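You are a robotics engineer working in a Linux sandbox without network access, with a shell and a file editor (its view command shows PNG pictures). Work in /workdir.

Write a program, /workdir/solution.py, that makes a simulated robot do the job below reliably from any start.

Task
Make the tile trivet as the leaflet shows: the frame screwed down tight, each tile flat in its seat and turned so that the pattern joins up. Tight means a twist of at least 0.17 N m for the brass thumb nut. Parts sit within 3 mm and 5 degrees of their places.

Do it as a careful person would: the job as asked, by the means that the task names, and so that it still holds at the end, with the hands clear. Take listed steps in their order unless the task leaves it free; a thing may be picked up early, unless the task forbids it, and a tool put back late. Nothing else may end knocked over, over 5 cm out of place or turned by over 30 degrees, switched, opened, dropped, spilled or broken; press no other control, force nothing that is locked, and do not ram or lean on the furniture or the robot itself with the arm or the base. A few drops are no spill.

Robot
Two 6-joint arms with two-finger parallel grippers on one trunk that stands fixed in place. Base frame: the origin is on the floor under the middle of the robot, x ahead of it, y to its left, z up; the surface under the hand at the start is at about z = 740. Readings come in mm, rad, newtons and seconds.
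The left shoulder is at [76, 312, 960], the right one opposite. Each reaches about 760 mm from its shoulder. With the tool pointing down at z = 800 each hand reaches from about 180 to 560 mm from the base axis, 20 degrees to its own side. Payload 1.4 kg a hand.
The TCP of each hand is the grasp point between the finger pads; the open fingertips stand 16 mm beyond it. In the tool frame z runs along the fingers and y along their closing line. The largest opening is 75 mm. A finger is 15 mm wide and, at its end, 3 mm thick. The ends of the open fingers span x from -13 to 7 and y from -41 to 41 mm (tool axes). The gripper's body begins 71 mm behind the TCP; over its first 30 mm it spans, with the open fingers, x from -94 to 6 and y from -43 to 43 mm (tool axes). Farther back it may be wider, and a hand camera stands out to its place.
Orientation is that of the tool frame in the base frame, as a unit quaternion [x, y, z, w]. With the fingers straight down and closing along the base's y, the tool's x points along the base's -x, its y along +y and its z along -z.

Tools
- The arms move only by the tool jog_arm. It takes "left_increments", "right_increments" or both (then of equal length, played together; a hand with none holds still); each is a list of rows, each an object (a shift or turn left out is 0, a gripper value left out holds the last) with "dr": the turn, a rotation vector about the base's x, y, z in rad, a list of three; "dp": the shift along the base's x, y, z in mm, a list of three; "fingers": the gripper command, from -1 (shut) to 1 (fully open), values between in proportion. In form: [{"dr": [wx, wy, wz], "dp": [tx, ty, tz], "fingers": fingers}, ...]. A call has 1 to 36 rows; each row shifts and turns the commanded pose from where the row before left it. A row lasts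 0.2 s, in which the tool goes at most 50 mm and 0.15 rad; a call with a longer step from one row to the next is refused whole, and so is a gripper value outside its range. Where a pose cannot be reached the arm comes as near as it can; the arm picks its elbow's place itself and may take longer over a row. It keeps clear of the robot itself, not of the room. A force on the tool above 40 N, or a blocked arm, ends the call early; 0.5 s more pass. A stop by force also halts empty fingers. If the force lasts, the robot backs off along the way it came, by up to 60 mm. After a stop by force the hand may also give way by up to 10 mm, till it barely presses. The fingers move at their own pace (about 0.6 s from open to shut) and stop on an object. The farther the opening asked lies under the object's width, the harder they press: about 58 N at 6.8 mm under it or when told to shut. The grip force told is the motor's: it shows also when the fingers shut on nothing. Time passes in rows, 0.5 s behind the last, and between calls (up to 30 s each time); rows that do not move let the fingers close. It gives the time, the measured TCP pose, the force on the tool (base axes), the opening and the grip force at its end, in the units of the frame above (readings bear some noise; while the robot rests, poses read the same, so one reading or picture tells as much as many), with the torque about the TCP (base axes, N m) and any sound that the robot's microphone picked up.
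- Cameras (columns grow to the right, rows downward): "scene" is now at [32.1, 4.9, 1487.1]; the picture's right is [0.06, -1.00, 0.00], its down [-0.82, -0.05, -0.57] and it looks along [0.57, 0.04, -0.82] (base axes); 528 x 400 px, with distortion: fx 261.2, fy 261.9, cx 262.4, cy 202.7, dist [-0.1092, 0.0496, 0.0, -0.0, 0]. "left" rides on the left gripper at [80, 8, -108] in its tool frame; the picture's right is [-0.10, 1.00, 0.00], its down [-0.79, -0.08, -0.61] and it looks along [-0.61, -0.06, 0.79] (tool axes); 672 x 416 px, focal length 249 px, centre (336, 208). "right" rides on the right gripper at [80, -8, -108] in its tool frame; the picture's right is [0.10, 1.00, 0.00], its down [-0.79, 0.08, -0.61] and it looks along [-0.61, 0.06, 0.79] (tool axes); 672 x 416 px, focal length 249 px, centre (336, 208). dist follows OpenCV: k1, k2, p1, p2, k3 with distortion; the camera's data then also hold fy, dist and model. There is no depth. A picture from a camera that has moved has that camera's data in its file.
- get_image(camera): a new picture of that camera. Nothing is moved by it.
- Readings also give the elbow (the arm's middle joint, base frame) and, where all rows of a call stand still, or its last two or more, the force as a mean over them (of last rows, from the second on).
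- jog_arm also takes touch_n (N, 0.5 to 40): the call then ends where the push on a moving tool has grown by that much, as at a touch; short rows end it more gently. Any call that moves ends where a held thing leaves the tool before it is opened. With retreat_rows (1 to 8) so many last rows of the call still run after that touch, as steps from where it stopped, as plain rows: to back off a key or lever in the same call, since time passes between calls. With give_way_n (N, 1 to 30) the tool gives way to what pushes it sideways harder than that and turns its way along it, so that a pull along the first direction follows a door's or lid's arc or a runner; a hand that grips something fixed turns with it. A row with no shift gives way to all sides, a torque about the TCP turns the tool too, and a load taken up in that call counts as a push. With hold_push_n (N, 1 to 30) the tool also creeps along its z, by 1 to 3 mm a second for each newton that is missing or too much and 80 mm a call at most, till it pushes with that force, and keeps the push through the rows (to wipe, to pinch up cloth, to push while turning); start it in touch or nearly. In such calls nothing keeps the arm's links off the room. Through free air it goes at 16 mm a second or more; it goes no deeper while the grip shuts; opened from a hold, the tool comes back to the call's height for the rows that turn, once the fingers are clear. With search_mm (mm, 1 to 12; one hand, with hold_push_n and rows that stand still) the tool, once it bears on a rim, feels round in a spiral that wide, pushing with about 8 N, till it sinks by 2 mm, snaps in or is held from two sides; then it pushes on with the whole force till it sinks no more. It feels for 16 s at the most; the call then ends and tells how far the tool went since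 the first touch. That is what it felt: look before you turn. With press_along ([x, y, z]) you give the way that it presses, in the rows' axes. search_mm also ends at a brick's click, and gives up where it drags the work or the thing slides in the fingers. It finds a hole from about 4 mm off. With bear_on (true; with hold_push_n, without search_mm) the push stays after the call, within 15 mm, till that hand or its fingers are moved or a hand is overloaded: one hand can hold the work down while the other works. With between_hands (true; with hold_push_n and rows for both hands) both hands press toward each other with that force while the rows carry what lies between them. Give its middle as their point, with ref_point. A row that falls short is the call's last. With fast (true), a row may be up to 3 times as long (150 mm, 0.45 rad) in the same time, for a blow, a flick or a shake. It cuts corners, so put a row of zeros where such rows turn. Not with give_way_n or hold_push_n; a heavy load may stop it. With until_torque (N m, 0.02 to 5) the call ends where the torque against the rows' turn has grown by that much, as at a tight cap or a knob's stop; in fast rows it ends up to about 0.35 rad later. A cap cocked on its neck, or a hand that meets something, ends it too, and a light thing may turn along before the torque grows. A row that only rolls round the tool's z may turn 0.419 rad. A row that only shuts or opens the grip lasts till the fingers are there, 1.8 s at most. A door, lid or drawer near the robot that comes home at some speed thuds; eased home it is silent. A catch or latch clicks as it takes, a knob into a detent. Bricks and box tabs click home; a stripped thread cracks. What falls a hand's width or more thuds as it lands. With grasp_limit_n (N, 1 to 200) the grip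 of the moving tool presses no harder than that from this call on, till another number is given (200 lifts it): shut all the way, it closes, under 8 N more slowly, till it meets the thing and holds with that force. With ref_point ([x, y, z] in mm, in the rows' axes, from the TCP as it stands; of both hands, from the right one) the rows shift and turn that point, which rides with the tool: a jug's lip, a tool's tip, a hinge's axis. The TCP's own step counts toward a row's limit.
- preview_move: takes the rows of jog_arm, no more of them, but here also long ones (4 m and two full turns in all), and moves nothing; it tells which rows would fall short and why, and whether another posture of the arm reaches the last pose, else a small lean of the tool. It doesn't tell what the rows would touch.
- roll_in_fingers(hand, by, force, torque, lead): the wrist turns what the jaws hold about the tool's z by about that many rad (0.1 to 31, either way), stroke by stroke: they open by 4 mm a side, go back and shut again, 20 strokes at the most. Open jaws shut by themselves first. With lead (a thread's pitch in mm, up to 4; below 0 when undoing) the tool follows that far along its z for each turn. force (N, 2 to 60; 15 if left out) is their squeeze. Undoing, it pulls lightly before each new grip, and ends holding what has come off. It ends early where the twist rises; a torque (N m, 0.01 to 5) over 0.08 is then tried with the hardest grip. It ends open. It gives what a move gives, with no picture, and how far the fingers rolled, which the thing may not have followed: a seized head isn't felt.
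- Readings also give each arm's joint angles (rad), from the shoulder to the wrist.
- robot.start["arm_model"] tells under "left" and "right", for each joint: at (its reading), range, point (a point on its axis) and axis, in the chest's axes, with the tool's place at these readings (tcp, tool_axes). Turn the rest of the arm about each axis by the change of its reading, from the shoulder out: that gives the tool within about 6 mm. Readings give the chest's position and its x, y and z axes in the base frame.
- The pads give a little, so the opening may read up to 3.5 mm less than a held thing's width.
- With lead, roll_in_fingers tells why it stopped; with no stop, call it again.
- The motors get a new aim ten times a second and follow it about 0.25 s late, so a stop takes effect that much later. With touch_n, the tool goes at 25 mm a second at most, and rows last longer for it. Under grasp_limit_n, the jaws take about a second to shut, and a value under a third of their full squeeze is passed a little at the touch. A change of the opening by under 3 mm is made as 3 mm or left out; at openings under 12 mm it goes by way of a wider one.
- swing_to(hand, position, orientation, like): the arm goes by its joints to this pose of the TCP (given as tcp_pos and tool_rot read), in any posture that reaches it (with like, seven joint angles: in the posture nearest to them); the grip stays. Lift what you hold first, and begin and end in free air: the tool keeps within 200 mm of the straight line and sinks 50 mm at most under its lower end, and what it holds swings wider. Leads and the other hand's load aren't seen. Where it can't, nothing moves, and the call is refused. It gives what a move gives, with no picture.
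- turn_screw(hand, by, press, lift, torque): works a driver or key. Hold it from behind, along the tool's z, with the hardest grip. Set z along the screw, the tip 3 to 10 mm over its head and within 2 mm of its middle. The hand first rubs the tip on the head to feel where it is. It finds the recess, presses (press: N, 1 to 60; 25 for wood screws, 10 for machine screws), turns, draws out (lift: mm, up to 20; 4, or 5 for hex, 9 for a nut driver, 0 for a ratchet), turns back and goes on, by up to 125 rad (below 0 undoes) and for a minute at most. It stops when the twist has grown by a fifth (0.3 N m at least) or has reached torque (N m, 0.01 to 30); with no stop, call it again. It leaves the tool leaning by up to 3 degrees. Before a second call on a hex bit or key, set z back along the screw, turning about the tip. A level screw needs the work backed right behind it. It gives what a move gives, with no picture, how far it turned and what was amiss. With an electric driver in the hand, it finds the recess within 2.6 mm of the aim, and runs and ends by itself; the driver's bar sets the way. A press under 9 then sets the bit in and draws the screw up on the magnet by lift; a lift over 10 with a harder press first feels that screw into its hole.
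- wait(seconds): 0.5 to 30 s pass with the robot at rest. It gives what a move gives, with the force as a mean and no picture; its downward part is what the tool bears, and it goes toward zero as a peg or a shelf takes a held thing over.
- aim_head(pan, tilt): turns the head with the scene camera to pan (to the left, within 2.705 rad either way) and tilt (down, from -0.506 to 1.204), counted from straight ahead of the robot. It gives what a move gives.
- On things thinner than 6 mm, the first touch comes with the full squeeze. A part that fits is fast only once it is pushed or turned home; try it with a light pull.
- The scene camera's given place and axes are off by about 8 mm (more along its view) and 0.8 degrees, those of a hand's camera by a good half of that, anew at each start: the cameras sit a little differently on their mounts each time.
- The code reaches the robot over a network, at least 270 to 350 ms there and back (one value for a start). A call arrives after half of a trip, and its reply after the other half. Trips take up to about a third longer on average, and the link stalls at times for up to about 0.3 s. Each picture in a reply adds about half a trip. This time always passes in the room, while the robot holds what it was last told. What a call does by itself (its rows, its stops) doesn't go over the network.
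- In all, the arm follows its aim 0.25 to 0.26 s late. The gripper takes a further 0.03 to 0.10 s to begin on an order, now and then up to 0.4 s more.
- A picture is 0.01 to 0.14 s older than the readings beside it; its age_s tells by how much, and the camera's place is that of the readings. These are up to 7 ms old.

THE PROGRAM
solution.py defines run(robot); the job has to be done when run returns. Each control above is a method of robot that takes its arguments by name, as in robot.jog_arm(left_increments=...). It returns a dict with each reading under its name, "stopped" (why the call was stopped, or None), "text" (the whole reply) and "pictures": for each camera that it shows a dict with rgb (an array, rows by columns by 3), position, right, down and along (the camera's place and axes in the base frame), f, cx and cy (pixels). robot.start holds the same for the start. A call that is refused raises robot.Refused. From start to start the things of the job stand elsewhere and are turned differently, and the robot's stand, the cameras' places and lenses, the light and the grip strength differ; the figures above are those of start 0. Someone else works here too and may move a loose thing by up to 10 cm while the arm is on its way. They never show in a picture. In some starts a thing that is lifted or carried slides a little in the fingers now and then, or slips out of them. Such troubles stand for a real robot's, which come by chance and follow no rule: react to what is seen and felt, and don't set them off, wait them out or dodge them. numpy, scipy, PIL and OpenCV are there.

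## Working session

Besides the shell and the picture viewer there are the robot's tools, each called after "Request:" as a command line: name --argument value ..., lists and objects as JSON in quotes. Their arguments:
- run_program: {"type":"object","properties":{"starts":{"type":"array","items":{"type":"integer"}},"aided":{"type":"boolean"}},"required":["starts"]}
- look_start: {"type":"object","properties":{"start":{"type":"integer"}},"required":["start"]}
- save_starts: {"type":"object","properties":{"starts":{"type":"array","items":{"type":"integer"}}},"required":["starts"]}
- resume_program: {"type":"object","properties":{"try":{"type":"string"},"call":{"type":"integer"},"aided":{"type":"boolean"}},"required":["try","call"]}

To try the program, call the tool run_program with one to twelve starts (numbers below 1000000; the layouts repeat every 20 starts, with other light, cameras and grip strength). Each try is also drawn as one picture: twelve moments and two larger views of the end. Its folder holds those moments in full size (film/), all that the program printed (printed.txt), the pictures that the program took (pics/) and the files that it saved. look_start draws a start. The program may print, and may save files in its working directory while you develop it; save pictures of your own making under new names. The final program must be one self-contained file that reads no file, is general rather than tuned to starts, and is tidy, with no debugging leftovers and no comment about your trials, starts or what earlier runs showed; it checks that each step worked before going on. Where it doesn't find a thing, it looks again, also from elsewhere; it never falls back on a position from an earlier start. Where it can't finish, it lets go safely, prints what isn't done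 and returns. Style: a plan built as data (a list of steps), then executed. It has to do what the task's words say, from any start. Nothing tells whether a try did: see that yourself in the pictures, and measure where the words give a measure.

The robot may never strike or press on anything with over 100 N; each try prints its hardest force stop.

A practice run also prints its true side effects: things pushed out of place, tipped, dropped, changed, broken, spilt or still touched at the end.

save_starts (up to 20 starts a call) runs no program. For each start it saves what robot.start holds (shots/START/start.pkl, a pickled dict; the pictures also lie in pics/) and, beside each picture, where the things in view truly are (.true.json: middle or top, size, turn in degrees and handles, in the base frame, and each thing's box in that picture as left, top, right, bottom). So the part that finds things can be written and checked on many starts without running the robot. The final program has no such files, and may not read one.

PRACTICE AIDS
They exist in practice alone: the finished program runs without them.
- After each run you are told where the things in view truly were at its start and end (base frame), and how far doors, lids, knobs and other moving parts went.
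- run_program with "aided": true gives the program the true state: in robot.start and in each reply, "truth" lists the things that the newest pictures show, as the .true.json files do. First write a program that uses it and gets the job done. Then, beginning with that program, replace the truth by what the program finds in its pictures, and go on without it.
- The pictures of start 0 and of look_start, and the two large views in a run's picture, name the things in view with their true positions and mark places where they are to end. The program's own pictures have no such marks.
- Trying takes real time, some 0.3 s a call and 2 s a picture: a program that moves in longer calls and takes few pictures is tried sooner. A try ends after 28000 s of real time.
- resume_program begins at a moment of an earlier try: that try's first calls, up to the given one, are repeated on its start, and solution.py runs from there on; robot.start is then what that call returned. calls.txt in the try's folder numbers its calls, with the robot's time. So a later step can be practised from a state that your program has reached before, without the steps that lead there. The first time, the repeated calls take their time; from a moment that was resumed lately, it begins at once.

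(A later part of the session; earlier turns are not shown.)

```bash
cd /workdir && export OMP_NUM_THREADS=1 OPENBLAS_NUM_THREADS=1; (timeout 550 python3 mock.py 11 > mock11.out 2>&1 &) ; (timeout 550 python3 mock.py 16 0.3 > mock16.out 2>&1 &) ; cat src/a_base.py src/b_arm.py
```

```text
"""Builds the tile trivet: rails, thumb nuts and tiles, each guided by the hand cameras."""
import collections
import contextlib
import functools
import itertools
from dataclasses import dataclass, field

import cv2
import numpy as np
from numpy.lib.stride_tricks import sliding_window_view
from scipy.optimize import least_squares
from scipy.spatial import ConvexHull
from scipy.spatial.transform import Rotation

# ---------------------------------------------------------------- poses (4 x 4, mm)

DEG = np.pi / 180


def pose(p=(0, 0, 0), R=None):
    T = np.eye(4)
    T[:3, 3] = p
    if R is not None:
        T[:3, :3] = R
    return T


def shift(x=0.0, y=0.0, z=0.0):
    return pose((x, y, z))


def turn(x=0.0, y=0.0, z=0.0):
    return pose(R=cv2.Rodrigues(np.array([x, y, z], float))[0])


def inv(T):
    return pose(-T[:3, :3].T @ T[:3, 3], T[:3, :3].T)


def apply(T, points):
    return np.asarray(points, float) @ T[:3, :3].T + T[:3, 3]


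def rotvec(R):
    return Rotation.from_matrix(R[:3, :3]).as_rotvec()


def gap(A, B):
    """Shift and turn that take pose B to pose A, in the axes that both are given in."""
    return np.r_[A[:3, 3] - B[:3, 3], rotvec(A[:3, :3] @ B[:3, :3].T)]


def moved(T, d):
    """The inverse of gap: T shifted by d[:3] and turned about its own origin by d[3:]."""
    return pose(T[:3, 3] + d[:3], turn(*d[3:])[:3, :3] @ T[:3, :3])


def blend(A, B, t):
    return moved(A, gap(B, A) * t)


def swung(axis, angle, T):
    """T turned about the z axis of another pose."""
    return axis @ turn(z=angle) @ inv(axis) @ T


def eased(start, end, step):
    """Values that lead from start to end by about step, and by less at both ends."""
    count = int(abs(end - start) / step) + 2
    steps = np.r_[0.4, np.ones(count - 1), 0.4]
    return start + (end - start) * np.cumsum(steps) / steps.sum()


def yaw_of(T):
    return np.arctan2(T[1, 0] - T[0, 1], T[0, 0] + T[1, 1])


def tilt_of(T):
    return np.arccos(np.clip(T[2, 2], -1, 1))


def wrap(a, period=2 * np.pi):
    return (a + period / 2) % period - period / 2


def norm(v):
    return float(np.linalg.norm(v))


# ---------------------------------------------------------------- arm geometry
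# Joints: base yaw, shoulder, elbow, wrist pitch, wrist side, roll.

SIDE = {"left": 1.0, "right": -1.0}
UPPER_ARM, FOREARM, ELBOW_BEND = 264.0, float(np.hypot(245, 60)), float(np.arctan2(60, 245))
WRIST, HAND, TCP_OFFSET, SHOULDER_OFFSET = 74.05, 166.3, 44.0, 20.0
JOINT_LOW = np.array([-2.5, -1.5, 0.40, -1.53, -1.53, -2.05])
JOINT_HIGH = np.array([2.5, 2.05, 3.05, 1.53, 1.53, 2.05])
FINGERS_DOWN = turn(y=np.pi)
TIP = np.array([6.0, 0.0, 16.0])  # the corner of the fingertips that is lowest when the hand leans outward
FULL_OPENING = 75.0
BULK = np.array([[83, 0, -112, 18], [-44, 0, -120, 58], [-44, 0, -166, 55], [-44, 0, -230, 55]]  # camera, body, wrist: x, y, z, radius
                + [[x, y, -79, 12] for x in range(-86, 0, 14) for y in (-35, 35)])  # the body's front edges
STAND = np.array([160.0, 440.0, 845.0])  # the robot's own stand: its front, its ends, its top
STAND_ROOM, FOOT_RADIUS = 22.0, 58.0


def base_of(name):
    return np.array([60.0, 300.0 * SIDE[name], 960.0])


def forward(name, q):
    fore, lean = q[1] + q[2] - ELBOW_BEND, np.pi - q[1] - q[2] - q[3]
    out = SHOULDER_OFFSET + UPPER_ARM * np.sin(q[1]) + FOREARM * np.sin(fore) + WRIST * np.sin(lean)
    up = UPPER_ARM * np.cos(q[1]) + FOREARM * np.cos(fore) - WRIST * np.cos(lean)
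    R = (turn(z=q[0]) @ turn(y=-lean) @ turn(x=q[4]) @ FINGERS_DOWN @ turn(z=q[5]))[:3, :3]
    return pose(base_of(name) + [out * np.cos(q[0]), out * np.sin(q[0]), up] + R @ [TCP_OFFSET, 0, HAND], R)


def inverse(name, T, least_elbow=ELBOW_BEND):
    """Joint angles for a tool pose; where that is too far away, the arm points at it with the elbow at its least."""
    wrist = T[:3, 3] - T[:3, :3] @ [TCP_OFFSET, 0, HAND] - base_of(name)
    yaw = np.arctan2(wrist[1], wrist[0])
    local = turn(z=-yaw) @ T
    side, lean = np.arcsin(np.clip(local[1, 2], -1, 1)), np.arctan2(local[0, 2], -local[2, 2])
    roll = yaw_of((turn(y=-lean) @ turn(x=side) @ FINGERS_DOWN).T @ pose(R=local[:3, :3]))
    out = np.hypot(wrist[0], wrist[1]) - SHOULDER_OFFSET - WRIST * np.sin(lean)
    up = wrist[2] + WRIST * np.cos(lean)
    bend = np.arccos(np.clip((out ** 2 + up ** 2 - UPPER_ARM ** 2 - FOREARM ** 2) / (2 * UPPER_ARM * FOREARM), -1, 1))
    bend = max(bend, least_elbow - ELBOW_BEND)
    shoulder = np.arctan2(out, up) - np.arctan2(FOREARM * np.sin(bend), UPPER_ARM + FOREARM * np.cos(bend))
    elbow = bend + ELBOW_BEND
    return np.array([yaw, shoulder, elbow, np.pi - lean - shoulder - elbow, side, roll])


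def joint_margin(q):
    return float(min((q - JOINT_LOW).min(), (JOINT_HIGH - q).min()))


def room_from_stand(name, q):
    """How much farther than it must the hand stays from the robot's stand and the feet of its arms."""
    points = apply(forward(name, q), BULK[:, :3])
    points[:, 1] = np.abs(points[:, 1])
    beyond, beside = points - STAND, points - base_of("left")
    beside[:, 2] = np.maximum(beside[:, 2] - 30, 0)
    to_stand = np.linalg.norm(np.maximum(beyond, 0), axis=1) + np.minimum(beyond.max(1), 0)
    return float((np.minimum(to_stand, np.linalg.norm(beside, axis=1) - FOOT_RADIUS) - BULK[:, 3]).min()) - STAND_ROOM


def jacobian(pose_of, q):
    T = pose_of(q)
    return np.column_stack([gap(pose_of(q + 1e-5 * axis), T) / 1e-5 for axis in np.eye(6)])


def hand_pose(tip, azimuth, lean):
    """The tool pose with the fingertips' corner at tip, the fingers leaning toward the azimuth."""
    return pose(tip) @ turn(z=azimuth) @ turn(y=-lean) @ FINGERS_DOWN @ pose(-TIP)


def fingertip_pose(point, azimuth, lean, roll):
    """Like hand_pose for the shut fingers, which reach farther when they are rolled by a quarter turn."""
    lowest = np.array([0.5 + 5.5 * np.cos(roll), -1.9 * np.sin(roll), TIP[2]])
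    return hand_pose(point, azimuth, lean) @ pose(TIP) @ turn(z=roll) @ pose(-lowest)


def span(name, point):
    """How far a point is from an arm's base, seen from above."""
    return norm(np.asarray(point)[:2] - base_of(name)[:2])


def bearing(name, point):
    d = np.asarray(point)[:2] - base_of(name)[:2]
    return np.arctan2(d[1], d[0])


def gravity_load(q):
    """The weight's moment on shoulder and elbow, as a share of that of the outstretched arm."""
    fore = np.sin(q[1] + q[2] - ELBOW_BEND)
    return np.array([0.55 * np.sin(q[1]) + 0.45 * np.sin(fore), fore])


# ---------------------------------------------------------------- moving a soft arm with friction

FRICTION = np.array([[7, 10, 14, 22, 19, 13], [7, 13, 19, 22, 19, 13]]) * 1e-3  # rad trailed, going up and down
LOAD_FRICTION = np.outer([28e-3, 36e-3], np.eye(6)[1])  # added at the shoulder under the full weight
RUNNING_FRICTION = np.array([3, 2, 2, 5, 6, 6]) * 1e-3  # added in long moves
BREAKAWAY = np.array([2.2, 1.45, 1.7, 1.6, 1.3, 1.45])  # the least pulse that moves a joint, over its friction
PULSE_GAIN = np.array([0.45, 0.7, 0.9, 0.5, 0.3, 0.38])  # how far it moves for what the pulse has beyond that
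SCATTER = np.array([1.5, 3.5, 6.0, 2.5, 1.3, 1.3]) * 1e-3  # how exactly it makes a small step
LONGEST_PULSE = 0.016
STIFFNESS = np.array([80.0, 80.0, 80.0, 10.0, 10.0, 10.0]) * 1e3  # N mm / rad
SLIDING = 0.5  # the pull that it takes to slide a thing, over the press on it
SHOULDER = np.eye(6)[1]
SUBSETS = [np.array(s) for s in itertools.product((False, True), repeat=6) if any(s)]


class Trouble(Exception):
    """A step did not work out; the plan may try it again."""


class Lost(Trouble):
    """A part is not where it was believed to be."""


class Stopped(Trouble):
    """A move ended early."""


class Arm:
    """One arm: its readings, its calibration, and moves that allow for the joints' friction."""

    def __init__(self, robot, name):
        self.robot, self.name = robot, name
        self.calibration = np.zeros(11)  # joint zeros, sag of shoulder and elbow, shift of the base
        self.boost = np.zeros((2, 6))  # what pulses have lacked lately, going up and down
        self.read(robot.start)
        self.command = self.q.copy()

    def read(self, reply):
        s = SIDE[self.name]
        a = np.array(reply[self.name + "_joint angles"])
        q = np.array([-s * a[0], a[1], a[3], a[4], s * (a[5] - np.pi / 2), -s * a[6]])
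        told = pose(reply[self.name + "_tcp_pos"], Rotation.from_quat(reply[self.name + "_tool_rot"]).as_matrix())
        weight = 1 / np.array([0.1, 0.1, 0.1, 1e-3, 1e-3, 1e-3])
        J = jacobian(lambda j: forward(self.name, j), q) * weight[:, None]
        self.q = q + np.linalg.solve(J.T @ J + np.eye(6) / 1e-3 ** 2, J.T @ (gap(told, forward(self.name, q)) * weight))
        self.opening = reply[self.name + "_opening"]
        self.reply = reply

    def true_pose(self, q, calibration=None):
        c = self.calibration if calibration is None else calibration
        return pose(c[8:]) @ forward(self.name, q + self.joint_errors(q, c))

    @staticmethod
    def joint_errors(q, c):
        return c[:6] + np.r_[0, c[6:8] * gravity_load(q), 0, 0, 0]

    @property
    def tool(self):
        return self.true_pose(self.q)

    def joints_for(self, T):
        q = inverse(self.name, pose(-self.calibration[8:]) @ T, JOINT_LOW[2] + self.calibration[2] + self.calibration[7])
        return q - self.joint_errors(q - self.calibration[:6], self.calibration)

    def margin(self, T):
        """How far (rad) the joints stay from their ends; nearness to the robot's stand counts likewise."""
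        q, true_bend = self.joints_for(T), inverse(self.name, pose(-self.calibration[8:]) @ T)[2]
        return min(joint_margin(q) - 0.03, true_bend - JOINT_LOW[2], room_from_stand(self.name, q) / 70)

    def lead(self, q, direction):
        """How far the command has to run ahead of joints that move in these directions."""
        width = FRICTION + LOAD_FRICTION * abs(gravity_load(q)[0])
        return direction * np.where(direction > 0, width[0], width[1])

    def rows_between(self, first, last):
        """As few rows as lead from one joint command to another."""
        for count in itertools.count(2):
            poses = [forward(self.name, q) for q in np.linspace(first, last, count)]
            steps = [gap(b, a) for a, b in zip(poses, poses[1:])]
            if all(norm(d[:3]) < 45 and norm(d[3:]) < 0.14 for d in steps):
                return [{"dp": d[:3].tolist(), "dr": d[3:].tolist()} for d in steps]

    def send(self, commands, fingers=None, **options):
        """Plays joint commands as rows; fingers maps the index of a command to an opening."""
        rows, last = [], self.command
        for index, command in enumerate(commands):
            command = np.clip(command, JOINT_LOW, JOINT_HIGH)
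            new = self.rows_between(last, command)
            if fingers and index in fingers:
                new[0]["fingers"] = float(np.clip(2 * fingers[index] / FULL_OPENING - 1, -1, 1))
            rows += new
            last = command
        self.command = last
        for first in range(0, len(rows), 36):
            self.read(self.robot.jog_arm(**{self.name + "_increments": rows[first:first + 36]}, **options))
            if self.reply["stopped"] or "out of reach" in self.reply["text"]:
                self.command = self.q.copy()
                raise Stopped(f"the {self.name} arm was {self.reply['stopped'] or 'out of reach'}")

    def take_command(self):
        """Sets the commanded pose anew, a little above where the hand is: stops and fixed things shift it."""
        self.command = self.q.copy()
        for lift in (10, 30, 0):
            q = inverse(self.name, shift(z=lift) @ forward(self.name, self.q), JOINT_LOW[2] + 0.05)
            q = np.clip(q, JOINT_LOW + 0.05, JOINT_HIGH - 0.05)
            T = forward(self.name, q)
            try:
                self.read(self.robot.swing_to(hand=self.name, position=T[:3, 3].tolist(),
                                              orientation=Rotation.from_matrix(T[:3, :3]).as_quat().tolist()))
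            except self.robot.Refused:
                continue
            self.command = q
            return

    def leading(self, path, start):
        """Commands that make the joints follow the path from start on."""
        steps = np.diff([start] + list(path), axis=0)
        running = RUNNING_FRICTION * np.clip(np.abs(steps).sum(0) / 0.12, 0, 1)
        directions = np.clip(steps / 1.5e-3, -1, 1)
        return [q + self.lead(q, direction) + running * direction for q, direction in zip(path, directions)]

    def line(self, start, goal, step=40.0, spin=0.13):
        """Joint waypoints along a straight line of the tool, slower toward its end."""
        whole = gap(goal, start)
        count = max(norm(whole[:3]) / step, norm(whole[3:]) / spin, 1e-3)
        ease = [count - left for left in (0.75, 0.2) if left < count]
        marks = (list(np.linspace(0, ease[0], int(np.ceil(ease[0])) + 1)[1:-1]) if ease else []) + ease + [count]
        return [self.joints_for(blend(start, goal, mark / count)) for mark in marks]

    def follow(self, path, opening=None, opening_at=0):
        """Runs along joint waypoints and leaves the command where it holds the joints still."""
        commands = self.leading(path, self.q)
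        self.boost *= 0.8
        self.send(commands + [commands[-1]] * 2 + [path[-1]], None if opening is None else {opening_at: opening})

    def nudge(self, change):
        """A small step of some joints while the others stay stuck: a short pulse that just frees them."""
        start, direction = self.q, np.sign(change)
        if np.abs(change).max() > LONGEST_PULSE:
            return self.follow([start + change])
        ways = np.array([direction > 0, direction < 0])
        pulse = BREAKAWAY * self.lead(start, direction) + 0.85 * change / PULSE_GAIN + direction * (self.boost * ways).sum(0)
        self.send([start + pulse, start + change])
        short = (start + 0.85 * change - self.q) * direction
        self.boost = np.clip(self.boost + ways * np.clip(0.5 * short / PULSE_GAIN, -4e-3, 4e-3), -8e-3, 14e-3)

    def fall(self, part):
        """How something in the hand moves for each mm that the shoulder alone lifts it."""
        way = gap(self.true_pose(self.q + 1e-4 * SHOULDER) @ part, self.tool @ part)
        return way / way[2]

    def sink(self, depth):
        """Lowers the hand with the shoulder alone: how far is not exact, but the way is."""
        self.follow([self.q + SHOULDER * depth / span(self.name, self.tool[:, 3])])

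    def wiggle(self, press, sway, turns=2):
        """Bears down with so many newtons and sways the wrist in a circle, so that a part finds its way."""
        start, out = self.q, span(self.name, self.tool[:, 3])
        down = self.lead(start, SHOULDER) + SHOULDER * press * out / STIFFNESS[1]
        width = self.lead(start, np.ones(6)) * 1.25 + sway / np.array([np.inf, np.inf, np.inf, 240, 170, 250])
        angles = np.arange(8 * turns) * np.pi / 4
        rounds = [start + down + width * [0, 0, 0, np.cos(a), np.sin(a), np.sin(1.5 * a)] for a in angles]
        self.send(rounds + [start + down] * 2 + [start])
        self.send([self.q])

    def scrape(self, tools, press):
        """Runs the fingertips along tool poses, bearing down with so many newtons and pulling along the way."""
        path = [self.joints_for(T) for T in tools]
        commands, ahead = [], np.diff([apply(T, TIP) for T in tools[:1] + tools], axis=0)
        for q, command, way in zip(path, self.leading(path, self.q), ahead):
            force = press * (SLIDING * way / max(norm(way), 1) - [0, 0, 1])
            commands.append(command + force @ jacobian(lambda j: self.true_pose(j) @ pose(TIP), q)[:3] / STIFFNESS)
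        self.send([(self.q + commands[0]) / 2, commands[0]] + commands + [commands[-1], path[-1]])

    def twist(self, axis, start, first, last, **options):
        """Turns a gripped thing about an axis, bearing down a little; the angles count from the start pose."""
        path = [self.joints_for(shift(z=-min(2, 3 * abs(a))) @ swung(axis, a, start)) for a in eased(first, last, 0.125)]
        commands = self.leading(path, self.q)
        self.send(commands + [commands[-1]] * 2, **options)
        return self.reply[self.name + "_wrist_torque"][2]

    def best_step(self, goal, part, weight):
        """The joint step expected to leave the least weighted error of a point that the hand carries."""
        error = weight @ gap(goal @ part, self.tool @ part)
        J = weight @ jacobian(lambda q: self.true_pose(q) @ part, self.q)
        noise = (J ** 2).sum(0) * SCATTER ** 2
        best = (error @ error, np.zeros(6))
        for used in SUBSETS:
            A = J[:, used]
            step = np.linalg.solve(A.T @ A + np.eye(used.sum()) * 0.03 / 0.03 ** 2, A.T @ error)
            cost = norm(error - A @ step) ** 2 + noise[used].sum()
            if cost < best[0]:
                best = (cost, np.zeros(6))
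                best[1][used] = step
        return best[1]

    def miss(self, goal, part, weight):
        return float(np.abs(weight @ gap(goal @ part, self.tool @ part)).max())

    def settle(self, goal, weight, part=pose(TIP), tries=5):
        """Brings the tool to the goal, going by the readings, till the weighted error is under one."""
        for _ in range(tries):
            if self.miss(goal, part, weight) < 1:
                return True
            step = self.best_step(goal, part, weight)
            if not step.any():
                break
            self.nudge(step)
        return self.miss(goal, part, weight) < 1

    def set_fingers(self, opening, rows=3, **options):
        self.send([self.command] * rows, {0: opening}, **options)


def tolerance(frame, mm, degrees):
    """Weights for errors, from what is allowed along and about the axes of a frame."""
    return np.diag(1 / np.r_[mm, np.array(degrees) * DEG]) @ np.kron(np.eye(2), frame[:3, :3].T)
```

```bash
cd /workdir && cat src/i_eyes.py
```

```text
# ---------------------------------------------------------------- keeping track of the bench

PARTS_LOW, PARTS_HIGH = np.array([190.0, -700.0]), np.array([790.0, 680.0])  # where loose parts are looked for
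MAT_FACES = box(MAT_X, MAT_Y, (TABLE_Z - BOARD_Z, MAT_Z - BOARD_Z), MAT)
LEAST_SCORE = {MIDDLE_TILE: 0.2, EDGE_TILE: 0.2, CORNER_TILE: 0.3, LIGHT_RAIL: 0.3, DARK_RAIL: 0.3, NUT: 0.2}
SURE_SCORE = 0.5
LOOKOUTS = [(x, y, BOARD_Z) for y in (-450, -200, 50, 300) for x in (380, 600)]
VIEWPOINTS = ((0, 20, 80, 125), (0, 12, 0, 85), (50, 22, 4, 85), (45, 42, -6, 80), (0, 42, -30, 70), (-45, 42, -6, 80), (-50, 22, 4, 85))
SIDE_RESTS = (58 * DEG, 82 * DEG)  # a nut that has fallen over lies on both its rims, or on its head's side
SWAYS = {NUT: np.array([0.1, 0.1, 0.01]), LIGHT_RAIL: np.array([1, 0.4, 1]), DARK_RAIL: np.array([1, 0.4, 1])}  # against a tile's


def apart(a, b):
    return norm(a[:2, 3] - b[:2, 3])


def fallen(T):
    return T[2, 2] < 0.8


def overlap(a, b):
    """Whether two parts are too close to lie side by side, seen from above."""
    def spine(part):
        reach = (part.kind.size[0] - part.kind.size[1]) / 2
        return apply(part.T, np.outer(np.linspace(-reach, reach, 19), [1, 0, 0]))[:, :2]

    nearest = np.linalg.norm(spine(a)[:, None] - spine(b), axis=2).min()
    return nearest < 0.42 * (a.kind.size[1] + b.kind.size[1])


def clash(new, known):
    """Whether something that looks like a part is rather a known part, seen again or mistaken."""
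    if new.kind is NUT and known.kind in TILES:
        return np.abs(apply(inv(known.T), new.T[:3, 3])[:2]).max() < known.kind.size[0] / 2 + 4
    if not overlap(new, known):
        return False
    if not (new.astray or known.astray):
        return True
    if new.kind in RAILS and known.kind in RAILS:
        return abs(wrap(yaw_of(new.T) - yaw_of(known.T), np.pi)) < 8 * DEG
    if new.kind is NUT:
        return known.kind not in RAILS
    return known.kind in TILES and apart(new.T, known.T) < 12


def best_fit(fits, enough=0.75):
    """The first of the fits that is good enough; a later one has to be clearly better to count."""
    best = None
    for found in fits:
        if best is None or found.agree > best.agree + 0.04:
            best = found
        if best.agree >= enough:
            break
    return best


class Bench:
    """What is known of the base and the parts, and the looking that keeps it up to date."""

    def __init__(self, robot):
        self.robot = robot
        self.hands = [Hand(robot, name) for name in SIDE]
        self.board, self.scene_camera = None, None
        self.parts, self.surveyed = [], False
        self.mistaken = []  # parts that a close look did not confirm

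    def loose(self, kind=None):
        return [part for part in self.parts if not part.seat and kind in (None, part.kind)]

    def fitted(self, without=None):
        return [part for part in self.parts if part.seat and part is not without]

    def obstacles(self, *without):
        return Obstacles(fixture_boxes(self.board) + [part_box(part) for part in self.parts if part not in without])

    def give_room(self, hand):
        for other in self.hands:
            if other is not hand:
                other.park()

    # ------------------------------------------------------------ from above

    def scene_view(self):
        self.give_room(None)
        return make_view(self.robot.get_image(camera="scene")["pictures"]["scene"])

    def find_board(self):
        """Finds the base from above; its known height then corrects the place of the scene camera."""
        for pan, tilt in (None, None), (0, 0.95), (0.3, 1.05), (-0.3, 1.05):
            if pan is not None:
                self.robot.aim_head(pan=pan, tilt=tilt)
            view = self.scene_view()
            score, T = spot(view, view.camera, BOARD, BOARD_Z, PARTS_LOW, PARTS_HIGH, 1)[0]
            if score > 0.4:
                break
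        else:
            raise Trouble("the base is not to be seen")
        expected = inv(view.camera) @ T
        found = fit(view, expected, BOARD.faces + MAT_FACES, prior_in(expected, (9, 9, 9), (0.8, 0.8, 3)), COARSE, background=WOOD)
        log("board", score, T[:3, 3], found.agree, (view.camera @ found.T)[:3, 3])  # DEV
        seen = view.camera @ found.T
        self.board = pose((*seen[:2, 3], BOARD_Z)) @ turn(z=yaw_of(seen))
        self.scene_camera = self.board @ inv(found.T)
        self.hands[0].parking = self.board[1, 3] + WALL_Y - 110

    def follow_board(self, view):
        """Takes note if the base has slid over the table with its mat."""
        expected = inv(view.camera) @ self.board
        faces = self.assembly() + MAT_FACES
        found = fit(view, expected, faces, prior_in(expected, (15, 15, 0.1), (0.02, 0.02, 3)), COARSE, background=WOOD)
        change = view.camera @ found.T @ inv(self.board)
        log("  board moved", show(gap(view.camera @ found.T, self.board)), round(found.agree, 2))  # DEV
        if found.agree > 0.5 and apart(change @ self.board, self.board) > 3:
            self.board = change @ self.board
            for part in self.fitted():
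                part.T = change @ part.T

    def before_leaflet(self, T):
        """Whether a place is short of the leaflet, whose drawings may pass for parts."""
        return (inv(self.board) @ T)[0, 3] < MAT_X[1] + 5

    def add_parts(self, view, before, trusted):
        """Adds the likeliest of the missing parts in a picture; before is what was believed of them."""
        eye = view.camera[:3, 3]
        for kind, least in LEAST_SCORE.items():
            missing = kind.count - sum(part.kind is kind for part in self.parts)
            if not missing:
                continue
            top, ranked = MAT_Z + kind.size[2] + 7 * (kind in RAILS) - 2, []
            for score, T in spot(view, view.camera, kind, top, PARTS_LOW, PARTS_HIGH, 30):
                flat = self.lying_flat(kind, T)
                flat[:2, 3] += (T[:2, 3] - eye[:2]) * (T[2, 3] - flat[2, 3]) / (eye[2] - top)
                part = Part(kind, flat)
                former = min((old for old in before if old.kind is kind), key=lambda old: apart(old.T, flat), default=None)
                if former and apart(former.T, flat) < (150 if former.astray else 25):
                    part.failures, part.astray = former.failures, former.astray
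                score *= 0.5 ** sum(old.kind is kind and apart(old.T, flat) < 15 for old in self.mistaken)
                if score > least and self.before_leaflet(flat):
                    ranked.append((score * (0.8 if any(overlap(part, other) for other in self.parts) else 1), part))
            for score, part in sorted(ranked, key=lambda pair: -pair[0])[:kind.count + 8]:
                if missing and not any(clash(part, other) for other in self.parts) and trusted(score, part):
                    self.parts.append(part)
                    missing -= 1
                    log("  found", kind.name, round(score, 2), part.T[:3, 3], round(yaw_of(part.T) / DEG), "astray" * part.astray)  # DEV

    def search_at(self, point, before):
        """Looks round a point with the nearer hand's camera, and adds the missing parts that it shows clearly."""
        hand = self.nearer_hand(point)
        view = self.overlook(hand, point, 0, 10, 70, 90)
        log("SEARCH", point)  # DEV

        def confirmed(score, part):
            found = self.see_any_way(hand, view, part, part.T)
            part.T = view.camera @ found.T
            return self.credit(hand, view, part, found) > 0.64 and not self.namesakes_at(part)

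        self.add_parts(view, before, confirmed)

    def survey(self):
        """Looks over the table for the parts that are not fitted yet.

        Once a part has been lost, a faint likeness in a new place only counts if the hands find nothing better.
        """
        if self.surveyed:
            return
        view, before = self.scene_view(), self.loose()
        view.camera = self.scene_camera
        self.follow_board(view)
        self.parts = self.fitted()
        lost = [part for part in before if part.astray or any(old.T is part.T for old in self.mistaken)]
        known = [part for part in before if part not in lost]
        self.add_parts(view, before, lambda score, part: not lost or score > SURE_SCORE
                       or any(old.kind is part.kind and apart(old.T, part.T) < 25 for old in known))
        for point in [(*part.T[:2, 3], BOARD_Z) for part in lost] + [self.board[:3, 3]] + LOOKOUTS:
            if len(self.parts) < len(SEATS):
                self.search_at(point, before)
        self.add_parts(view, before, lambda score, part: True)
        self.surveyed = True

    # ------------------------------------------------------------ from close by

    def nearer_hand(self, point):
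        return min(self.hands, key=lambda hand: span(hand.name, point))

    def overlook(self, hand, point, swing, lean, away, height):
        """A wide view of a point from before it, swung round and leaning by so many degrees."""
        toward = bearing(hand.name, point)
        for back in sorted(range(away - 200, away + 340, 20), key=lambda back: abs(back - away - 5)):
            tip = apply(pose(point) @ turn(z=toward), (-back, 0, height))
            goal = hand_pose(tip, toward + swing * DEG, lean * DEG)
            if hand.margin(goal) > 0.12:
                break
        else:
            raise Trouble(f"the {hand.name} hand finds no place to look from")
        self.give_room(hand)
        hand.travel(goal, FULL_OPENING)
        return hand.look()

    def calibrate(self, hand):
        """Shows a hand's camera the base from several sides and learns the arm's errors from that."""
        hand.find_mount()
        mount = hand.mount
        for swing, lean, away, height in VIEWPOINTS:
            view = self.overlook(hand, self.board[:3, 3], swing, lean, away, height)
            guess = search(view, inv(hand.tool @ mount) @ self.board, BOARD.faces, 64, 4, np.array([-4, 0, 4]) * DEG)
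            found = fit(view, guess, BOARD.faces, loose_prior(20, 4), ((4, 5), (2, 6), (2, 4)) + FINE)
            log("cal", hand.name, swing, lean, round(found.agree, 2), found.count, show(gap(hand.tool @ mount @ found.T, self.board)))  # DEV
            if found.agree > 0.7:
                hand.sightings.append((hand.q, found))
                mount = hand.calibrate(self.board)
        log("calibration", hand.calibration * np.r_[np.full(8, 1000), 1, 1, 1], show(gap(mount, hand.mount)))  # DEV
        if len(hand.sightings) < 4:
            raise Trouble(f"the {hand.name} camera does not show the base clearly")
        hand.mount = mount

    def assembly(self, without=None):
        """The faces of the base with the rails and tiles on it."""
        parts = [part for part in self.fitted(without) if part.kind is not NUT]
        return BOARD.faces + [face for part in parts for face in placed(inv(self.board) @ part.T, part.kind.faces)]

    def board_for(self, hand):
        return self.board if hand.board is None else hand.board

    def see_board(self, hand, view, loose=(), without=None):
        """The base's pose as this hand sees it now; loose are (pose, faces) pairs that lie in front of it."""
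        expected, guess = inv(view.camera) @ self.board, inv(view.camera) @ self.board_for(hand)
        faces = self.assembly(without)
        nuts = [(inv(self.board) @ part.T, NUT.faces) for part in self.fitted(without) if part.kind is NUT]

        def fitted_from(start, prior, passes):
            return fit(view, start, faces, prior, passes, loose, [(start @ T, shape) for T, shape in nuts], expected=expected, lowest=-2.5)

        found = fitted_from(guess, loose_prior(3, 0.5), COARSE)
        if found.agree < 0.55:
            log("  board again", round(found.agree, 2))  # DEV
            again = fitted_from(search(view, expected, faces, 24, 2), loose_prior(5, 1), ((4, 4),) + COARSE)
            found = max(found, again, key=lambda f: f.agree)
        trace(hand, view, "board", found)  # DEV
        if found.agree < 0.45:
            raise Trouble("the base is not where it was")
        hand.board = view.camera @ found.T
        return hand.board

    def surroundings(self, hand, view, part):
        """What may hide a part in a view: the base, the mat and the other fitted parts."""
        board = inv(view.camera) @ self.board_for(hand)
        return [(board, BOARD.faces + MAT_FACES)] + [(board @ inv(self.board) @ other.T, other.kind.faces) for other in self.fitted(part)]

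    def see_part(self, hand, view, part, T, mm, degrees, passes=COARSE, shifted=False, depth=np.inf, shadowed=False):
        """Fits a part that is expected at T, so exactly along and about its axes, and in its distance.

        Shifted, it may be some way off; shadowed, a tile's lower edges are left out.
        """
        kind, guess = part.kind, inv(view.camera) @ T
        start = guess
        if shifted:
            spins = (0,) if kind is NUT else np.array([-1, 0, 1]) * (2 if kind in RAILS else 9) * DEG
            start = search(view, guess, kind.faces, 30, 2, spins)
        ray = np.r_[guess[:3, 3], 0, 0, 0] / norm(guess[:3, 3])
        prior = prior_in(guess, mm, degrees) + np.outer(ray, ray) / depth ** 2
        return fit(view, start, kind.faces, prior, passes, self.surroundings(hand, view, part), background=WOOD, expected=guess,
                   lowest=-3.5 if shadowed and kind in TILES else -np.inf)

    def see_held(self, hand, view, anew=False):
        """Measures how the held part lies in the fingers; a small part's distance is only doubted once it has shifted."""
        part, T = hand.held, hand.tool @ hand.hold
        sway = SWAYS[NUT] if part.kind is NUT else np.ones(3)
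        found, steady = None, False
        if not anew and part.kind not in RAILS:
            found = self.see_part(hand, view, part, T, (1, 1, 1), 0.7 * sway, FINE, depth=0.02, shadowed=True)
            change = gap(view.camera @ found.T, T)
            steady = found.agree > 0.3 and norm(change[:3]) < 0.8 and norm(change[3:]) < 1.5 * DEG
        if not steady or found.agree < 0.5:
            trials = (1.5, 2, FINE, False), (4, 6, COARSE, False), (6, 10, COARSE, True)
            depth = np.inf if part.kind is not NUT else 0.5 if anew else 1.5
            free = best_fit(self.see_part(hand, view, part, T, [mm] * 3, degrees * sway, passes, shifted, depth, not anew)
                            for mm, degrees, passes, shifted in trials)
            log("  held anew" if anew else "  held free", round(free.agree, 2), found and round(found.agree, 2), show(gap(hand.mount @ free.T, hand.hold))) if found or anew else 0  # DEV
            if not steady or free.agree > found.agree + 0.1:
                found, steady = free, False
        trace(hand, view, "held", found)  # DEV
        if not steady and (found.agree < 0.45 or abs((hand.mount @ found.T)[1, 3] - hand.hold[1, 3]) > 5):
            raise Trouble(f"the {part.kind.name} is not to be seen in the fingers")
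        hand.hold = hand.mount @ found.T

    def level_under(self, points):
        """The height of the table, the mat, the rack or the trivet at these points."""
        x, y, _ = apply(inv(self.board), points).T
        level = np.where((MAT_X[0] < x) & (x < MAT_X[1]) & (MAT_Y[0] < y) & (y < MAT_Y[1]), MAT_Z, TABLE_Z)
        for low, high in BATTENS_X:
            level[(low < x) & (x < high) & (BATTENS_Y[0] < y) & (y < BATTENS_Y[1])] = BATTEN_TOP
        level[np.maximum(abs(x), abs(y)) < BOARD_HALF] = BOARD_Z
        for part in self.fitted():
            half = np.array(part.kind.size) / 2
            inside = (np.abs(apply(inv(part.T), points)[:, :2]) < half[:2]).all(1)
            level[inside] = np.maximum(level[inside], part.T[2, 3] + half[2])
        return level

    def resting(self, kind, T):
        """A loose part's pose, raised or lowered to where it touches what is under it."""
        points = apply(T, surface_of(kind))
        return shift(z=(self.level_under(points) - points[:, 2]).max()) @ T

    def lying_flat(self, kind, T):
        """The pose of a part at about T if it lies flat; a nut may do so on its side or its head."""
        if kind is NUT and fallen(T):
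            return self.resting(kind, toppled(T, min(*SIDE_RESTS, np.pi, key=lambda rest: abs(rest - tilt_of(T)))))
        flat = pose(T[:3, 3]) @ turn(z=yaw_of(T))
        if kind in RAILS:
            return self.resting(kind, flat)
        return shift(z=self.level_under(T[None, :3, 3])[0] + kind.size[2] / 2 - T[2, 3]) @ flat

    def fits_from(self, hand, view, part, start, level=False, shifts=(False, True)):
        """Fits of a loose part that begin at a pose; level, it is taken to keep that pose's tilt and height."""
        sway = SWAYS.get(part.kind, np.ones(3))
        mm, degrees = ((8, 8, 2.5), sway * (0.7, 0.7, 8)) if level else ((8, 8, 4), sway * 8)
        if on_side(start):
            mm, degrees = (3, 8, 8), (8, 1, 0.1)
        return (self.see_part(hand, view, part, start, mm, degrees, shifted=shifted) for shifted in shifts)

    def see_lying(self, hand, view, part, T):
        """Fits a loose part near T, as it was believed to lie or flat."""
        flat = self.lying_flat(part.kind, T)
        starts = [(T, False)] if not fallen(T) and (tilt_of(T) > 3 * DEG or part.astray) else []
        starts += [(flat, True), (flat, False)]
        return best_fit((found for start, level in starts for found in self.fits_from(hand, view, part, start, level)), 0.88)

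    def see_any_way(self, hand, view, part, T):
        """Like see_lying, but a part that has gone astray may lie aslant, and a nut may have fallen over."""
        kind, found = part.kind, self.see_lying(hand, view, part, T)
        if kind is NUT:
            rating, enough = functools.partial(nut_likeness, view, others=self.surroundings(hand, view, part)), 1.2
            ways = [(0, 0), (np.pi, 0), *itertools.product(SIDE_RESTS, np.arange(16) * np.pi / 8)]
            starts = [self.lying_flat(kind, toppled(T, *way)) for way in ways]
        else:
            rating, enough = (lambda found: found.agree), 0.85 * part.astray
            slants = np.array([(0, 0, 0), (1, 0, 0), (-1, 0, 0), (0, 1, 0), (0, -1, 0)]) * SWAYS.get(kind, 1) * 16 * DEG
            starts = [self.resting(kind, self.lying_flat(kind, T) @ turn(*slant)) for slant in slants]
        if rating(found) >= enough:
            return found
        other = max((other for start in starts for other in self.fits_from(hand, view, part, start, shifts=(True,))), key=rating)
        log("  odd", round(rating(found), 2), round(rating(other), 2), round(tilt_of(view.camera @ other.T) / DEG))  # DEV
        return other if rating(other) > rating(found) + 0.08 else found

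    def credit(self, hand, view, part, found):
        """How surely a fit shows a loose part: it may be a fitted one, and a nut's outline fits many things."""
        seen = Part(part.kind, view.camera @ found.T, astray=part.astray)
        if any(clash(seen, other) for other in self.fitted(part)):
            return 0.0
        if part.kind is NUT:
            likeness = nut_likeness(view, found, self.surroundings(hand, view, part))
            return float(np.clip((found.agree + likeness) / 2 - 0.25, found.agree - 0.22, found.agree))
        return found.agree

    def namesakes_at(self, part):
        return [other for other in self.loose(part.kind) if other is not part and clash(part, other)]

    def inspect(self, hand, part):
        """Looks at a loose part from close by, and round about if it is not there; another of its kind does as well."""
        view, kind, believed, middle = hand.look(), part.kind, part.T, part.T[:3, 3]
        credit = functools.partial(self.credit, hand, view, part)
        found = self.see_any_way(hand, view, part, part.T)
        if credit(found) < 0.62:
            log("  part again", round(found.agree, 2), round(credit(found), 2))  # DEV
            spots = spot(view, view.camera, kind, middle[2] + kind.size[2] / 2, middle[:2] - 170, middle[:2] + 170, 5)
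            others = [self.see_any_way(hand, view, part, T) for score, T in spots if score > 0.15 and self.before_leaflet(T)]
            found = max([found] + [other for other in others if credit(other) > max(0.62, credit(found) + 0.04)], key=credit)
        trace(hand, view, "part", found)  # DEV
        if credit(found) < 0.53:
            self.mistaken.append(Part(kind, part.T))
            raise Lost(f"the {kind.name} is not where it was")
        part.T = nearest_twin(kind, view.camera @ found.T, believed)
        for other in self.namesakes_at(part):
            log("  namesake", other.T[:3, 3], believed[:3, 3], part.T[:3, 3])  # DEV
            other.T, self.surveyed = believed, False
            if clash(part, other):
                self.parts.remove(other)

    def follow_part(self, hand, part):
        """Looks at a part that the fingers are closing in on; a poor view of it changes nothing."""
        view = hand.look()
        degrees = (3, 0.5, 0.1) if on_side(part.T) else SWAYS.get(part.kind, np.ones(3)) * (0.7, 0.7, 3)
        found = self.see_part(hand, view, part, part.T, (4, 4, 4), degrees, depth=2.5)
        if found.agree < 0.6:
            found = best_fit([found, self.see_lying(hand, view, part, part.T)])
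        trace(hand, view, "part", found)  # DEV
        T = nearest_twin(part.kind, view.camera @ found.T, part.T)
        change = gap(T, part.T)
        if found.agree < 0.3 or found.agree > 0.55 and (norm(change[:3]) > 12 or norm(change[3:]) > 30 * DEG):
            raise Trouble(f"the {part.kind.name} has been moved")
        if found.agree > 0.55:
            part.T = T
```

```bash
cd /workdir && sed -n 1,330p src/j_work.py
```

```text
# ---------------------------------------------------------------- picking up and putting down

HOVER = 45.0
STRETCH = 7.0  # the cost from which on a grip is too far out to be sure
NEAR, FAR = 450.0, 635.0  # from an arm's base
DRAGGING_PRESS = 7.0
LEAST_HOLD = 8.0  # an opening under this means empty fingers
FREE_X = np.array([MAT_X[0] - 68, MAT_X[0] - 105])  # where parts may be set down, from the base's middle


def tip_tolerance(mm, up):
    return tolerance(np.eye(4), (mm, mm, up), (2.5, 2.5, 2))


class Handler(Bench):
    """Carries parts about."""

    def __init__(self, robot):
        super().__init__(robot)
        self.shunned = collections.Counter()  # added cost of (hand, grip) pairs that have failed

    def in_the_way(self, part):
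        """Everything but the table and this part."""
        return Obstacles([part_box(other) for other in self.parts if other is not part] + fixture_boxes(self.board)[1:])

    def free_table(self):
        return [(x, y) for x in self.board[0, 3] + FREE_X for y in range(-420, 421, 60)]

    def ways_to_hold(self, kind, T, obstacles):
        ways = options(self.hands, kind, T, obstacles)
        ways.cost += [[self.shunned[hand, grip] for grip in grips_for(kind)] for hand in self.hands]
        return ways

    def stops(self, part, y=0):
        """The options for setting a part down on the free table, near a y and turned every way."""
        kind, others, obstacles = part.kind, self.in_the_way(part), self.obstacles(part)
        turns = [turn(z=angle) for angle in np.arange(0, kind.period - 1e-6, np.pi / 4)]
        if fallen(part.T):
            turns += [toppled(np.eye(4), *way) for way in itertools.product((*SIDE_RESTS, 100 * DEG), np.arange(8) * np.pi / 4)]
        found, spots = [], 0
        for point in sorted(self.free_table(), key=lambda point: abs(point[1] - y) - point[0]):
            places = [self.resting(kind, shift(*point) @ T) for T in turns]
            points = [apply(T, surface_of(kind)) for T in places]
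            places = [T for T, p in zip(places, points) if others.distances(p).min() > 28 and p[:, 0].min() > 230]
            found += [self.ways_to_hold(kind, T, obstacles) for T in places]
            spots += bool(places)
            if spots == 4:
                break
        return found

    def ways_to_take(self, part, obstacles=None):
        T = part.T if part.astray else self.resting(part.kind, part.T)
        return self.ways_to_hold(part.kind, T, obstacles or self.obstacles(part))

    def approach(self, part, choose):
        """Brings a hand over a part for the move that choose finds for it, choosing anew after a close look."""
        move = choose(part, self.ways_to_take(part))
        for _ in range(4):
            if move.hand is None:
                return move
            hand, planned = move.hand, move.start @ move.grip.tool
            log("TAKE", part.kind.name, describe(move))  # DEV
            self.give_room(hand)
            hand.travel(shift(z=HOVER) @ planned, move.grip.opening)
            self.inspect(hand, part)
            here = self.ways_to_take(part)
            here.cost[self.hands.index(hand)] -= 1  # this hand is there already
            move = choose(part, here)
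            if move.hand is hand:
                change = gap(move.start @ move.grip.tool, planned)
                if norm(change[:3]) < 30 and norm(change[3:]) < 50 * DEG:
                    return move
        raise Trouble(f"the {part.kind.name} keeps being somewhere else")

    def take(self, part, move):
        """Lowers the open fingers round a part, looking as they go, grips it and sees how it is held."""
        hand, grip, above = move.hand, move.grip, part.kind.size[2] + 2
        log("  with", describe(move), show(gap(part.T, np.eye(4))), truth_near(part.T))  # DEV
        part.T = pose(part.T[:3, 3], move.start[:3, :3])
        hand.reach(shift(z=above + 1) @ part.T @ grip.tool, grip.opening)
        for height, mm, up in ((above - 1, 2.5, 3), (0, 2, 0.7), (0, 2, 0.7), (0, 2, 0.8), (0, 2.5, 1)):
            self.follow_part(hand, part)
            goal, weight = shift(z=height) @ part.T @ grip.tool, tip_tolerance(mm, up)
            log("  tip off", show(gap(hand.tool @ pose(TIP), goal @ pose(TIP))))  # DEV
            if hand.miss(goal, pose(TIP), weight) < 1:
                if not height:
                    break
                goal = part.T @ grip.tool
            if norm(gap(goal, hand.tool)[:3]) > 7:
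                hand.reach(goal, step=6)
            else:
                hand.settle(goal, weight, tries=2)
        if norm(gap(hand.tool @ pose(TIP), goal @ pose(TIP))[:3]) > 9:
            raise Trouble(f"the fingers do not get to the {part.kind.name}")
        hand.set_fingers(0, rows=4)
        log("  closed", hand.opening, hand.reply[hand.name + "_finger_force"])  # DEV
        if hand.opening < LEAST_HOLD:
            raise Trouble(f"the fingers missed the {part.kind.name}")
        hand.held, hand.hold = part, inv(hand.tool) @ part.T
        hand.hold[1, 3] = inv(grip.tool)[1, 3]
        hand.reach(shift(z=16) @ hand.tool, step=6)
        self.see_held(hand, hand.look(), anew=True)
        log("  hold off", show(gap(hand.hold, inv(grip.tool))), hand.opening)  # DEV

    def let_go(self, hand, room):
        """Opens by so much beyond the part and lifts the fingers off it."""
        part = hand.held
        hand.send([hand.q])
        part.T, part.astray, hand.held = hand.tool @ hand.hold, False, None
        hand.set_fingers(min(hand.opening + 2 + room, FULL_OPENING), rows=4)
        hand.reach(shift(z=25) @ hand.tool, step=7)

    def set_down(self, hand, place):
        hand.travel(shift(z=8) @ place @ inv(hand.hold))
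        self.see_held(hand, hand.look())
        hand.reach(shift(z=-1) @ place @ inv(hand.hold), step=4)
        self.let_go(hand, 10)

    def put_aside(self, hand):
        """Lays what a hand holds on the free table, as level as the hand can."""
        others, up = self.in_the_way(hand.held), hand.hold[:3, 2]
        lean = np.clip(np.arctan2(-up[0], -up[2]), -20 * DEG, 44 * DEG)

        def worth(tool):
            points = apply(tool @ hand.hold, surface_of(hand.held.kind))
            room = min(others.distances(points).min(), 3 * others.clearance(tool, hand.opening + 12), points[:, 0].min() - 200, 35)
            return room - 3 * reach_cost(hand, tool) - apart(tool, hand.tool) / 50

        tools = [hand_pose((*point, SAFE_Z), bearing(hand.name, point) + swing * DEG, lean)
                 for point in self.free_table() for swing in (0, -45, 45, -90, 90)]
        tool = max((shift(z=TABLE_Z - 1 - hand.lowest(T)) @ T for T in tools), key=worth)
        log("ASIDE", hand.held.kind.name, tool[:3, 3])  # DEV
        hand.travel(shift(z=12) @ tool)
        hand.reach(tool, step=4)
        self.let_go(hand, 10)

    def pressing_pose(self, part, points, hands, rolls=(0, -90, 90)):
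        """The hand and pose that put the shut fingertips on a part, best on the first point; leaning far, they slip."""
        obstacles, ways = self.obstacles(part), []
        for hand, point, swing, lean, roll in itertools.product(hands, points, (0, -25, 25), (24, 33, 40, 46, 4), rolls):
            tool = fingertip_pose(point, bearing(hand.name, point) + swing * DEG, lean * DEG, roll * DEG)
            cost = reach_cost(hand, tool) + 2 * max(0.0, 1.25 - hand.joints_for(tool)[2]) + lean / 30 + 3 * (not 20 < lean <= 40)
            cost += (abs(roll) + abs(swing)) / 200 + norm(point - points[0]) / 10
            if np.isfinite(cost):
                crowding = max(0.0, 3 - obstacles.clearance(shift(z=2) @ tool, 8))
                ways.append((cost + crowding + apart(tool, hand.tool) / 400 + norm(gap(tool, hand.tool)[3:]) / 8, hand, tool))
        if not ways:
            raise Trouble(f"no hand gets at the {part.kind.name}")
        log("  pressing", round(min(w[0] for w in ways), 1), [(w[1].name, round(tilt_of(w[2] @ FINGERS_DOWN) / DEG), w[1].joints_for(w[2]).round(2).tolist()) for w in [min(ways, key=lambda way: way[0])]])  # DEV
        return min(ways, key=lambda way: way[0])[1:]

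    def slide(self, hand, tool, path, press, sway=0):
        """Sets the shut fingertips down at a pose, scrapes along a path that counts from there, and lifts them."""
        hand.reach(shift(z=8) @ tool, step=7)
        hand.settle(shift(z=8) @ tool, tip_tolerance(3, 2), tries=3)
        hand.reach(shift(z=-1) @ tool, step=5)
        log("  tip off", show(gap(hand.tool @ pose(TIP), tool @ pose(TIP))))  # DEV
        with contextlib.suppress(Stopped):
            hand.scrape([shift(*point) @ tool for point in path], press)
            if sway:
                hand.wiggle(press / 2, sway, 1)
        log("  slid", show(gap(hand.tool @ pose(TIP), tool @ pose(TIP))), path[-1], hand.reply[hand.name + "_contact_force"])  # DEV
        hand.reach(shift(*path[-1], 20) @ tool, step=7)
        hand.take_command()

    def plan_drag(self, part):
        """The hand, its pose on a part's top, and the free way along which it brings the part nearest."""
        others, middle = self.in_the_way(part), part.T[:3, 3]
        outline = apply(part.T, surface_of(part.kind))
        outline[:, 2] = MAT_Z + 5

        def left_to_go(choice):
            hand, way = choice
            blocked = np.mean([others.distances(outline + share * way).min() < 3 for share in np.linspace(0.15, 1, 7)])
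            too_near = max(0.0, self.board[0, 3] + FREE_X[0] - middle[0] - way[0])
            return max(span(hand.name, middle + way), NEAR) + span(hand.name, middle) + 80 * blocked + 2 * too_near

        ways = [length * point for point in circle(0, 0, 0, 1, 24) for length in (30, 60)]
        hand, way = min(itertools.product(self.hands, ways), key=left_to_go)
        top = pose(middle) @ turn(z=bearing(hand.name, middle))
        shares = (0.2, 0, -0.18, -0.36) if part.kind is NUT else (0, -0.18, -0.36)  # a nut pulled by its near side falls over
        points = apply(top, [(share * part.kind.size[1], 0, part.kind.size[2] / 2) for share in shares])
        return *self.pressing_pose(part, points, [hand]), way

    def drag(self, part):
        hand, tool, way = self.plan_drag(part)
        for _ in range(3):
            looking, planned = hand, tool
            self.give_room(hand)
            hand.travel(shift(z=35) @ tool, 0)
            self.inspect(hand, part)
            hand, tool, way = self.plan_drag(part)
            if hand is looking and apart(tool, planned) < 25 and norm(gap(tool, planned)[3:]) < 30 * DEG:
                log("DRAG", part.kind.name, show(gap(part.T, np.eye(4))), way, truth_near(part.T))  # DEV
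                self.slide(hand, tool, np.linspace((0, 0), way[:2], int(norm(way) / 5)), DRAGGING_PRESS + part.failures)
                part.T = pose(0.9 * way) @ part.T
                self.inspect(hand, part)
                log("  dragged to", show(gap(part.T, np.eye(4))), truth_near(part.T))  # DEV
                return

    def bring_within_reach(self, part):
        """Drags a part nearer while the hands could take it only at a stretch or not at all."""
        for _ in range(5):
            far = min(span(name, part.T[:, 3]) for name in SIDE) > FAR
            if part.kind in RAILS or cheapest(part.kind, self.ways_to_take(part)) < (STRETCH + 2.5 - part.failures if far else np.inf):
                return
            self.drag(part)

    def fetch(self, part):
        """Brings a part forward to the free table."""
        def choose(part, here):
            return min((best_move(self.hands, part.kind, here, stop) for stop in stops), key=lambda move: move.cost, default=Move(np.inf))

        for _ in range(3):
            self.bring_within_reach(part)
            stops = self.stops(part, 240 * np.sign(part.T[1, 3]))
            move = self.approach(part, choose)
            if move.hand:
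                self.take(part, move)
                return self.set_down(move.hand, move.end)
        raise Trouble(f"no hand can take the {part.kind.name}")

    def fetch_from_behind(self):
        """Brings forward the parts that would be hard to take once the trivet has grown in front of them."""
        self.survey()
        trivet = [part_box(Part(seat.kind, self.board @ seat.T, seat)) for seat in SEATS]
        later = Obstacles(fixture_boxes(self.board) + trivet)
        for part in self.loose():
            if part.kind not in RAILS and part.T[0, 3] > self.board[0, 3] and cheapest(part.kind, self.ways_to_take(part, later)) > STRETCH:
                self.fetch(part)

    def clear_way(self, parts):
        """Fetches another part that keeps the hands from all of these."""
        for part, other in sorted(itertools.product(parts, self.loose()), key=lambda pair: apart(pair[0].T, pair[1].T)):
            if other is not part and apart(part.T, other.T) < 200 and np.isfinite(cheapest(other.kind, self.ways_to_take(other))):
                if np.isfinite(cheapest(part.kind, self.ways_to_take(part, self.obstacles(part, other)))):
                    return self.fetch(other)
        self.fetch(parts[0])

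    def free_hands(self):
        """Whatever has happened: lays down what is held, lets go of what is gripped, and lifts the hands."""
        self.surveyed = False
        for hand in self.hands:
            hand.send([hand.q] * 3)
            if hand.held and hand.opening < LEAST_HOLD:
                log("DROPPED", hand.held.kind.name, hand.tool[:3, 3])  # DEV
                hand.held.T, hand.held.astray, hand.held = hand.tool @ hand.hold, True, None
            if hand.lowest(hand.tool) < SAFE_Z - 5:
                if not hand.held:
                    hand.set_fingers(min(hand.opening + 10, FULL_OPENING))
                hand.reach(hand.raised(hand.tool), step=7)
            hand.take_command()
            if hand.held:
                self.put_aside(hand)


# ---------------------------------------------------------------- fitting parts


def seat_tolerance(kind, place, mm, up):
    along, across = np.broadcast_to(mm, 2)
    if kind in RAILS:
        return tolerance(place, (along, across, up), (4, 0.7, along * 0.5))
    return tolerance(place, (along, across, up), (1.8, 1.8, 30 if kind is NUT else 1.0))


def bearing_points(kind, at):
    """Where a part bears on its seat, given its pose in the seat's frame; they lie at height 0 when it sits."""
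    points = [(-STUD, 0, 0), (STUD, 0, 0)] if kind in RAILS else [(0, 0, 0)] if kind is NUT else np.c_[SIGNS, np.zeros(4)] * 25
    down = np.array([0, 0, kind.size[2] / 2])
    return apply(at, points - down) + down


def height_over(kind, at):
    return bearing_points(kind, at)[:, 2].max()


def sits(seat, at):
    """Whether a part is in its seat, given its pose in the seat's frame; a tile on a rib is tilted by 4 degrees."""
    if seat.kind is NUT:
        return norm(at[:2, 3]) < 3.5 and at[2, 3] < seat.stop + 3.5
    if seat.kind in RAILS:
        flat = height_over(seat.kind, at) < 1.7 and tilt_of(at) < 1.8 * DEG
    else:
        flat = at[2, 3] < 2.1 and tilt_of(at) < 2.2 * DEG
    return flat and norm(at[:2, 3]) < 3 and abs(yaw_of(at)) < 3 * DEG


class Fitter(Handler):
    """Brings parts into their seats, watching part and base in the same picture."""

    def sight(self, hand, place):
        """Where the place (in the base's frame) is now, and the held part's pose in the place's frame."""
        view = hand.look()
        self.see_held(hand, view)
        T = self.see_board(hand, view, [(inv(hand.mount) @ hand.hold, hand.held.kind.faces)]) @ place
        log("  at", show(gap(inv(T) @ hand.tool @ hand.hold, np.eye(4))), "hold", show(gap(hand.hold, np.eye(4))[:3]), hand.q[2].round(2))  # DEV
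        return T, inv(T) @ hand.tool @ hand.hold

    def line_up(self, hand, place, aim, mm, done=lambda at: False, tries=14):
        """Nudges the held part onto the arc along which the shoulder alone lowers it to the aim."""
        for count in range(tries + 1):
            T, at = self.sight(hand, place)
            fall = hand.fall(hand.hold)
            shear = np.eye(6) - np.outer(fall - np.eye(6)[2], np.eye(6)[2])
            goal = moved(T @ inv(place) @ aim, fall * 2.7) @ inv(hand.hold)
            weight = seat_tolerance(hand.held.kind, T, mm, 1.8) @ shear
            log("     miss", (weight @ gap(goal @ hand.hold, hand.tool @ hand.hold)).round(1))  # DEV
            if done(at) or hand.miss(goal, hand.hold, weight) < 1 + 0.06 * count or count == tries:
                return at
            room = self.obstacles(hand.held).clearance(self.board @ inv(hand.board) @ goal, hand.opening)
            if hand.margin(goal) < -0.03 or room < -3:
                raise Trouble(f"the {hand.held.kind.name} has turned in the fingers")
            if np.abs(hand.joints_for(goal) - hand.q).max() > 0.07:
                hand.reach(goal, step=6)
            else:
                hand.nudge(hand.best_step(goal, hand.hold, weight))

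    def pass_gate(self, hand, place, gate, tip):
        """Lowers the held part through a narrow place, shoving and swaying it where it bears on the rim; tells whether it is through."""
        kind, aim = hand.held.kind, gate.over(place) @ tip
        level = height_over(kind, inv(place) @ aim)

        def ray_to(at):
            return at[:3, 3] - apply(inv(self.board_for(hand) @ place), (hand.tool @ hand.mount)[:3, 3])

        def through(at):
            ray = ray_to(at)
            too_far = (kind is NUT) * (at[:2, 3] @ ray[:2]) / (ray[:2] @ ray[:2])
```

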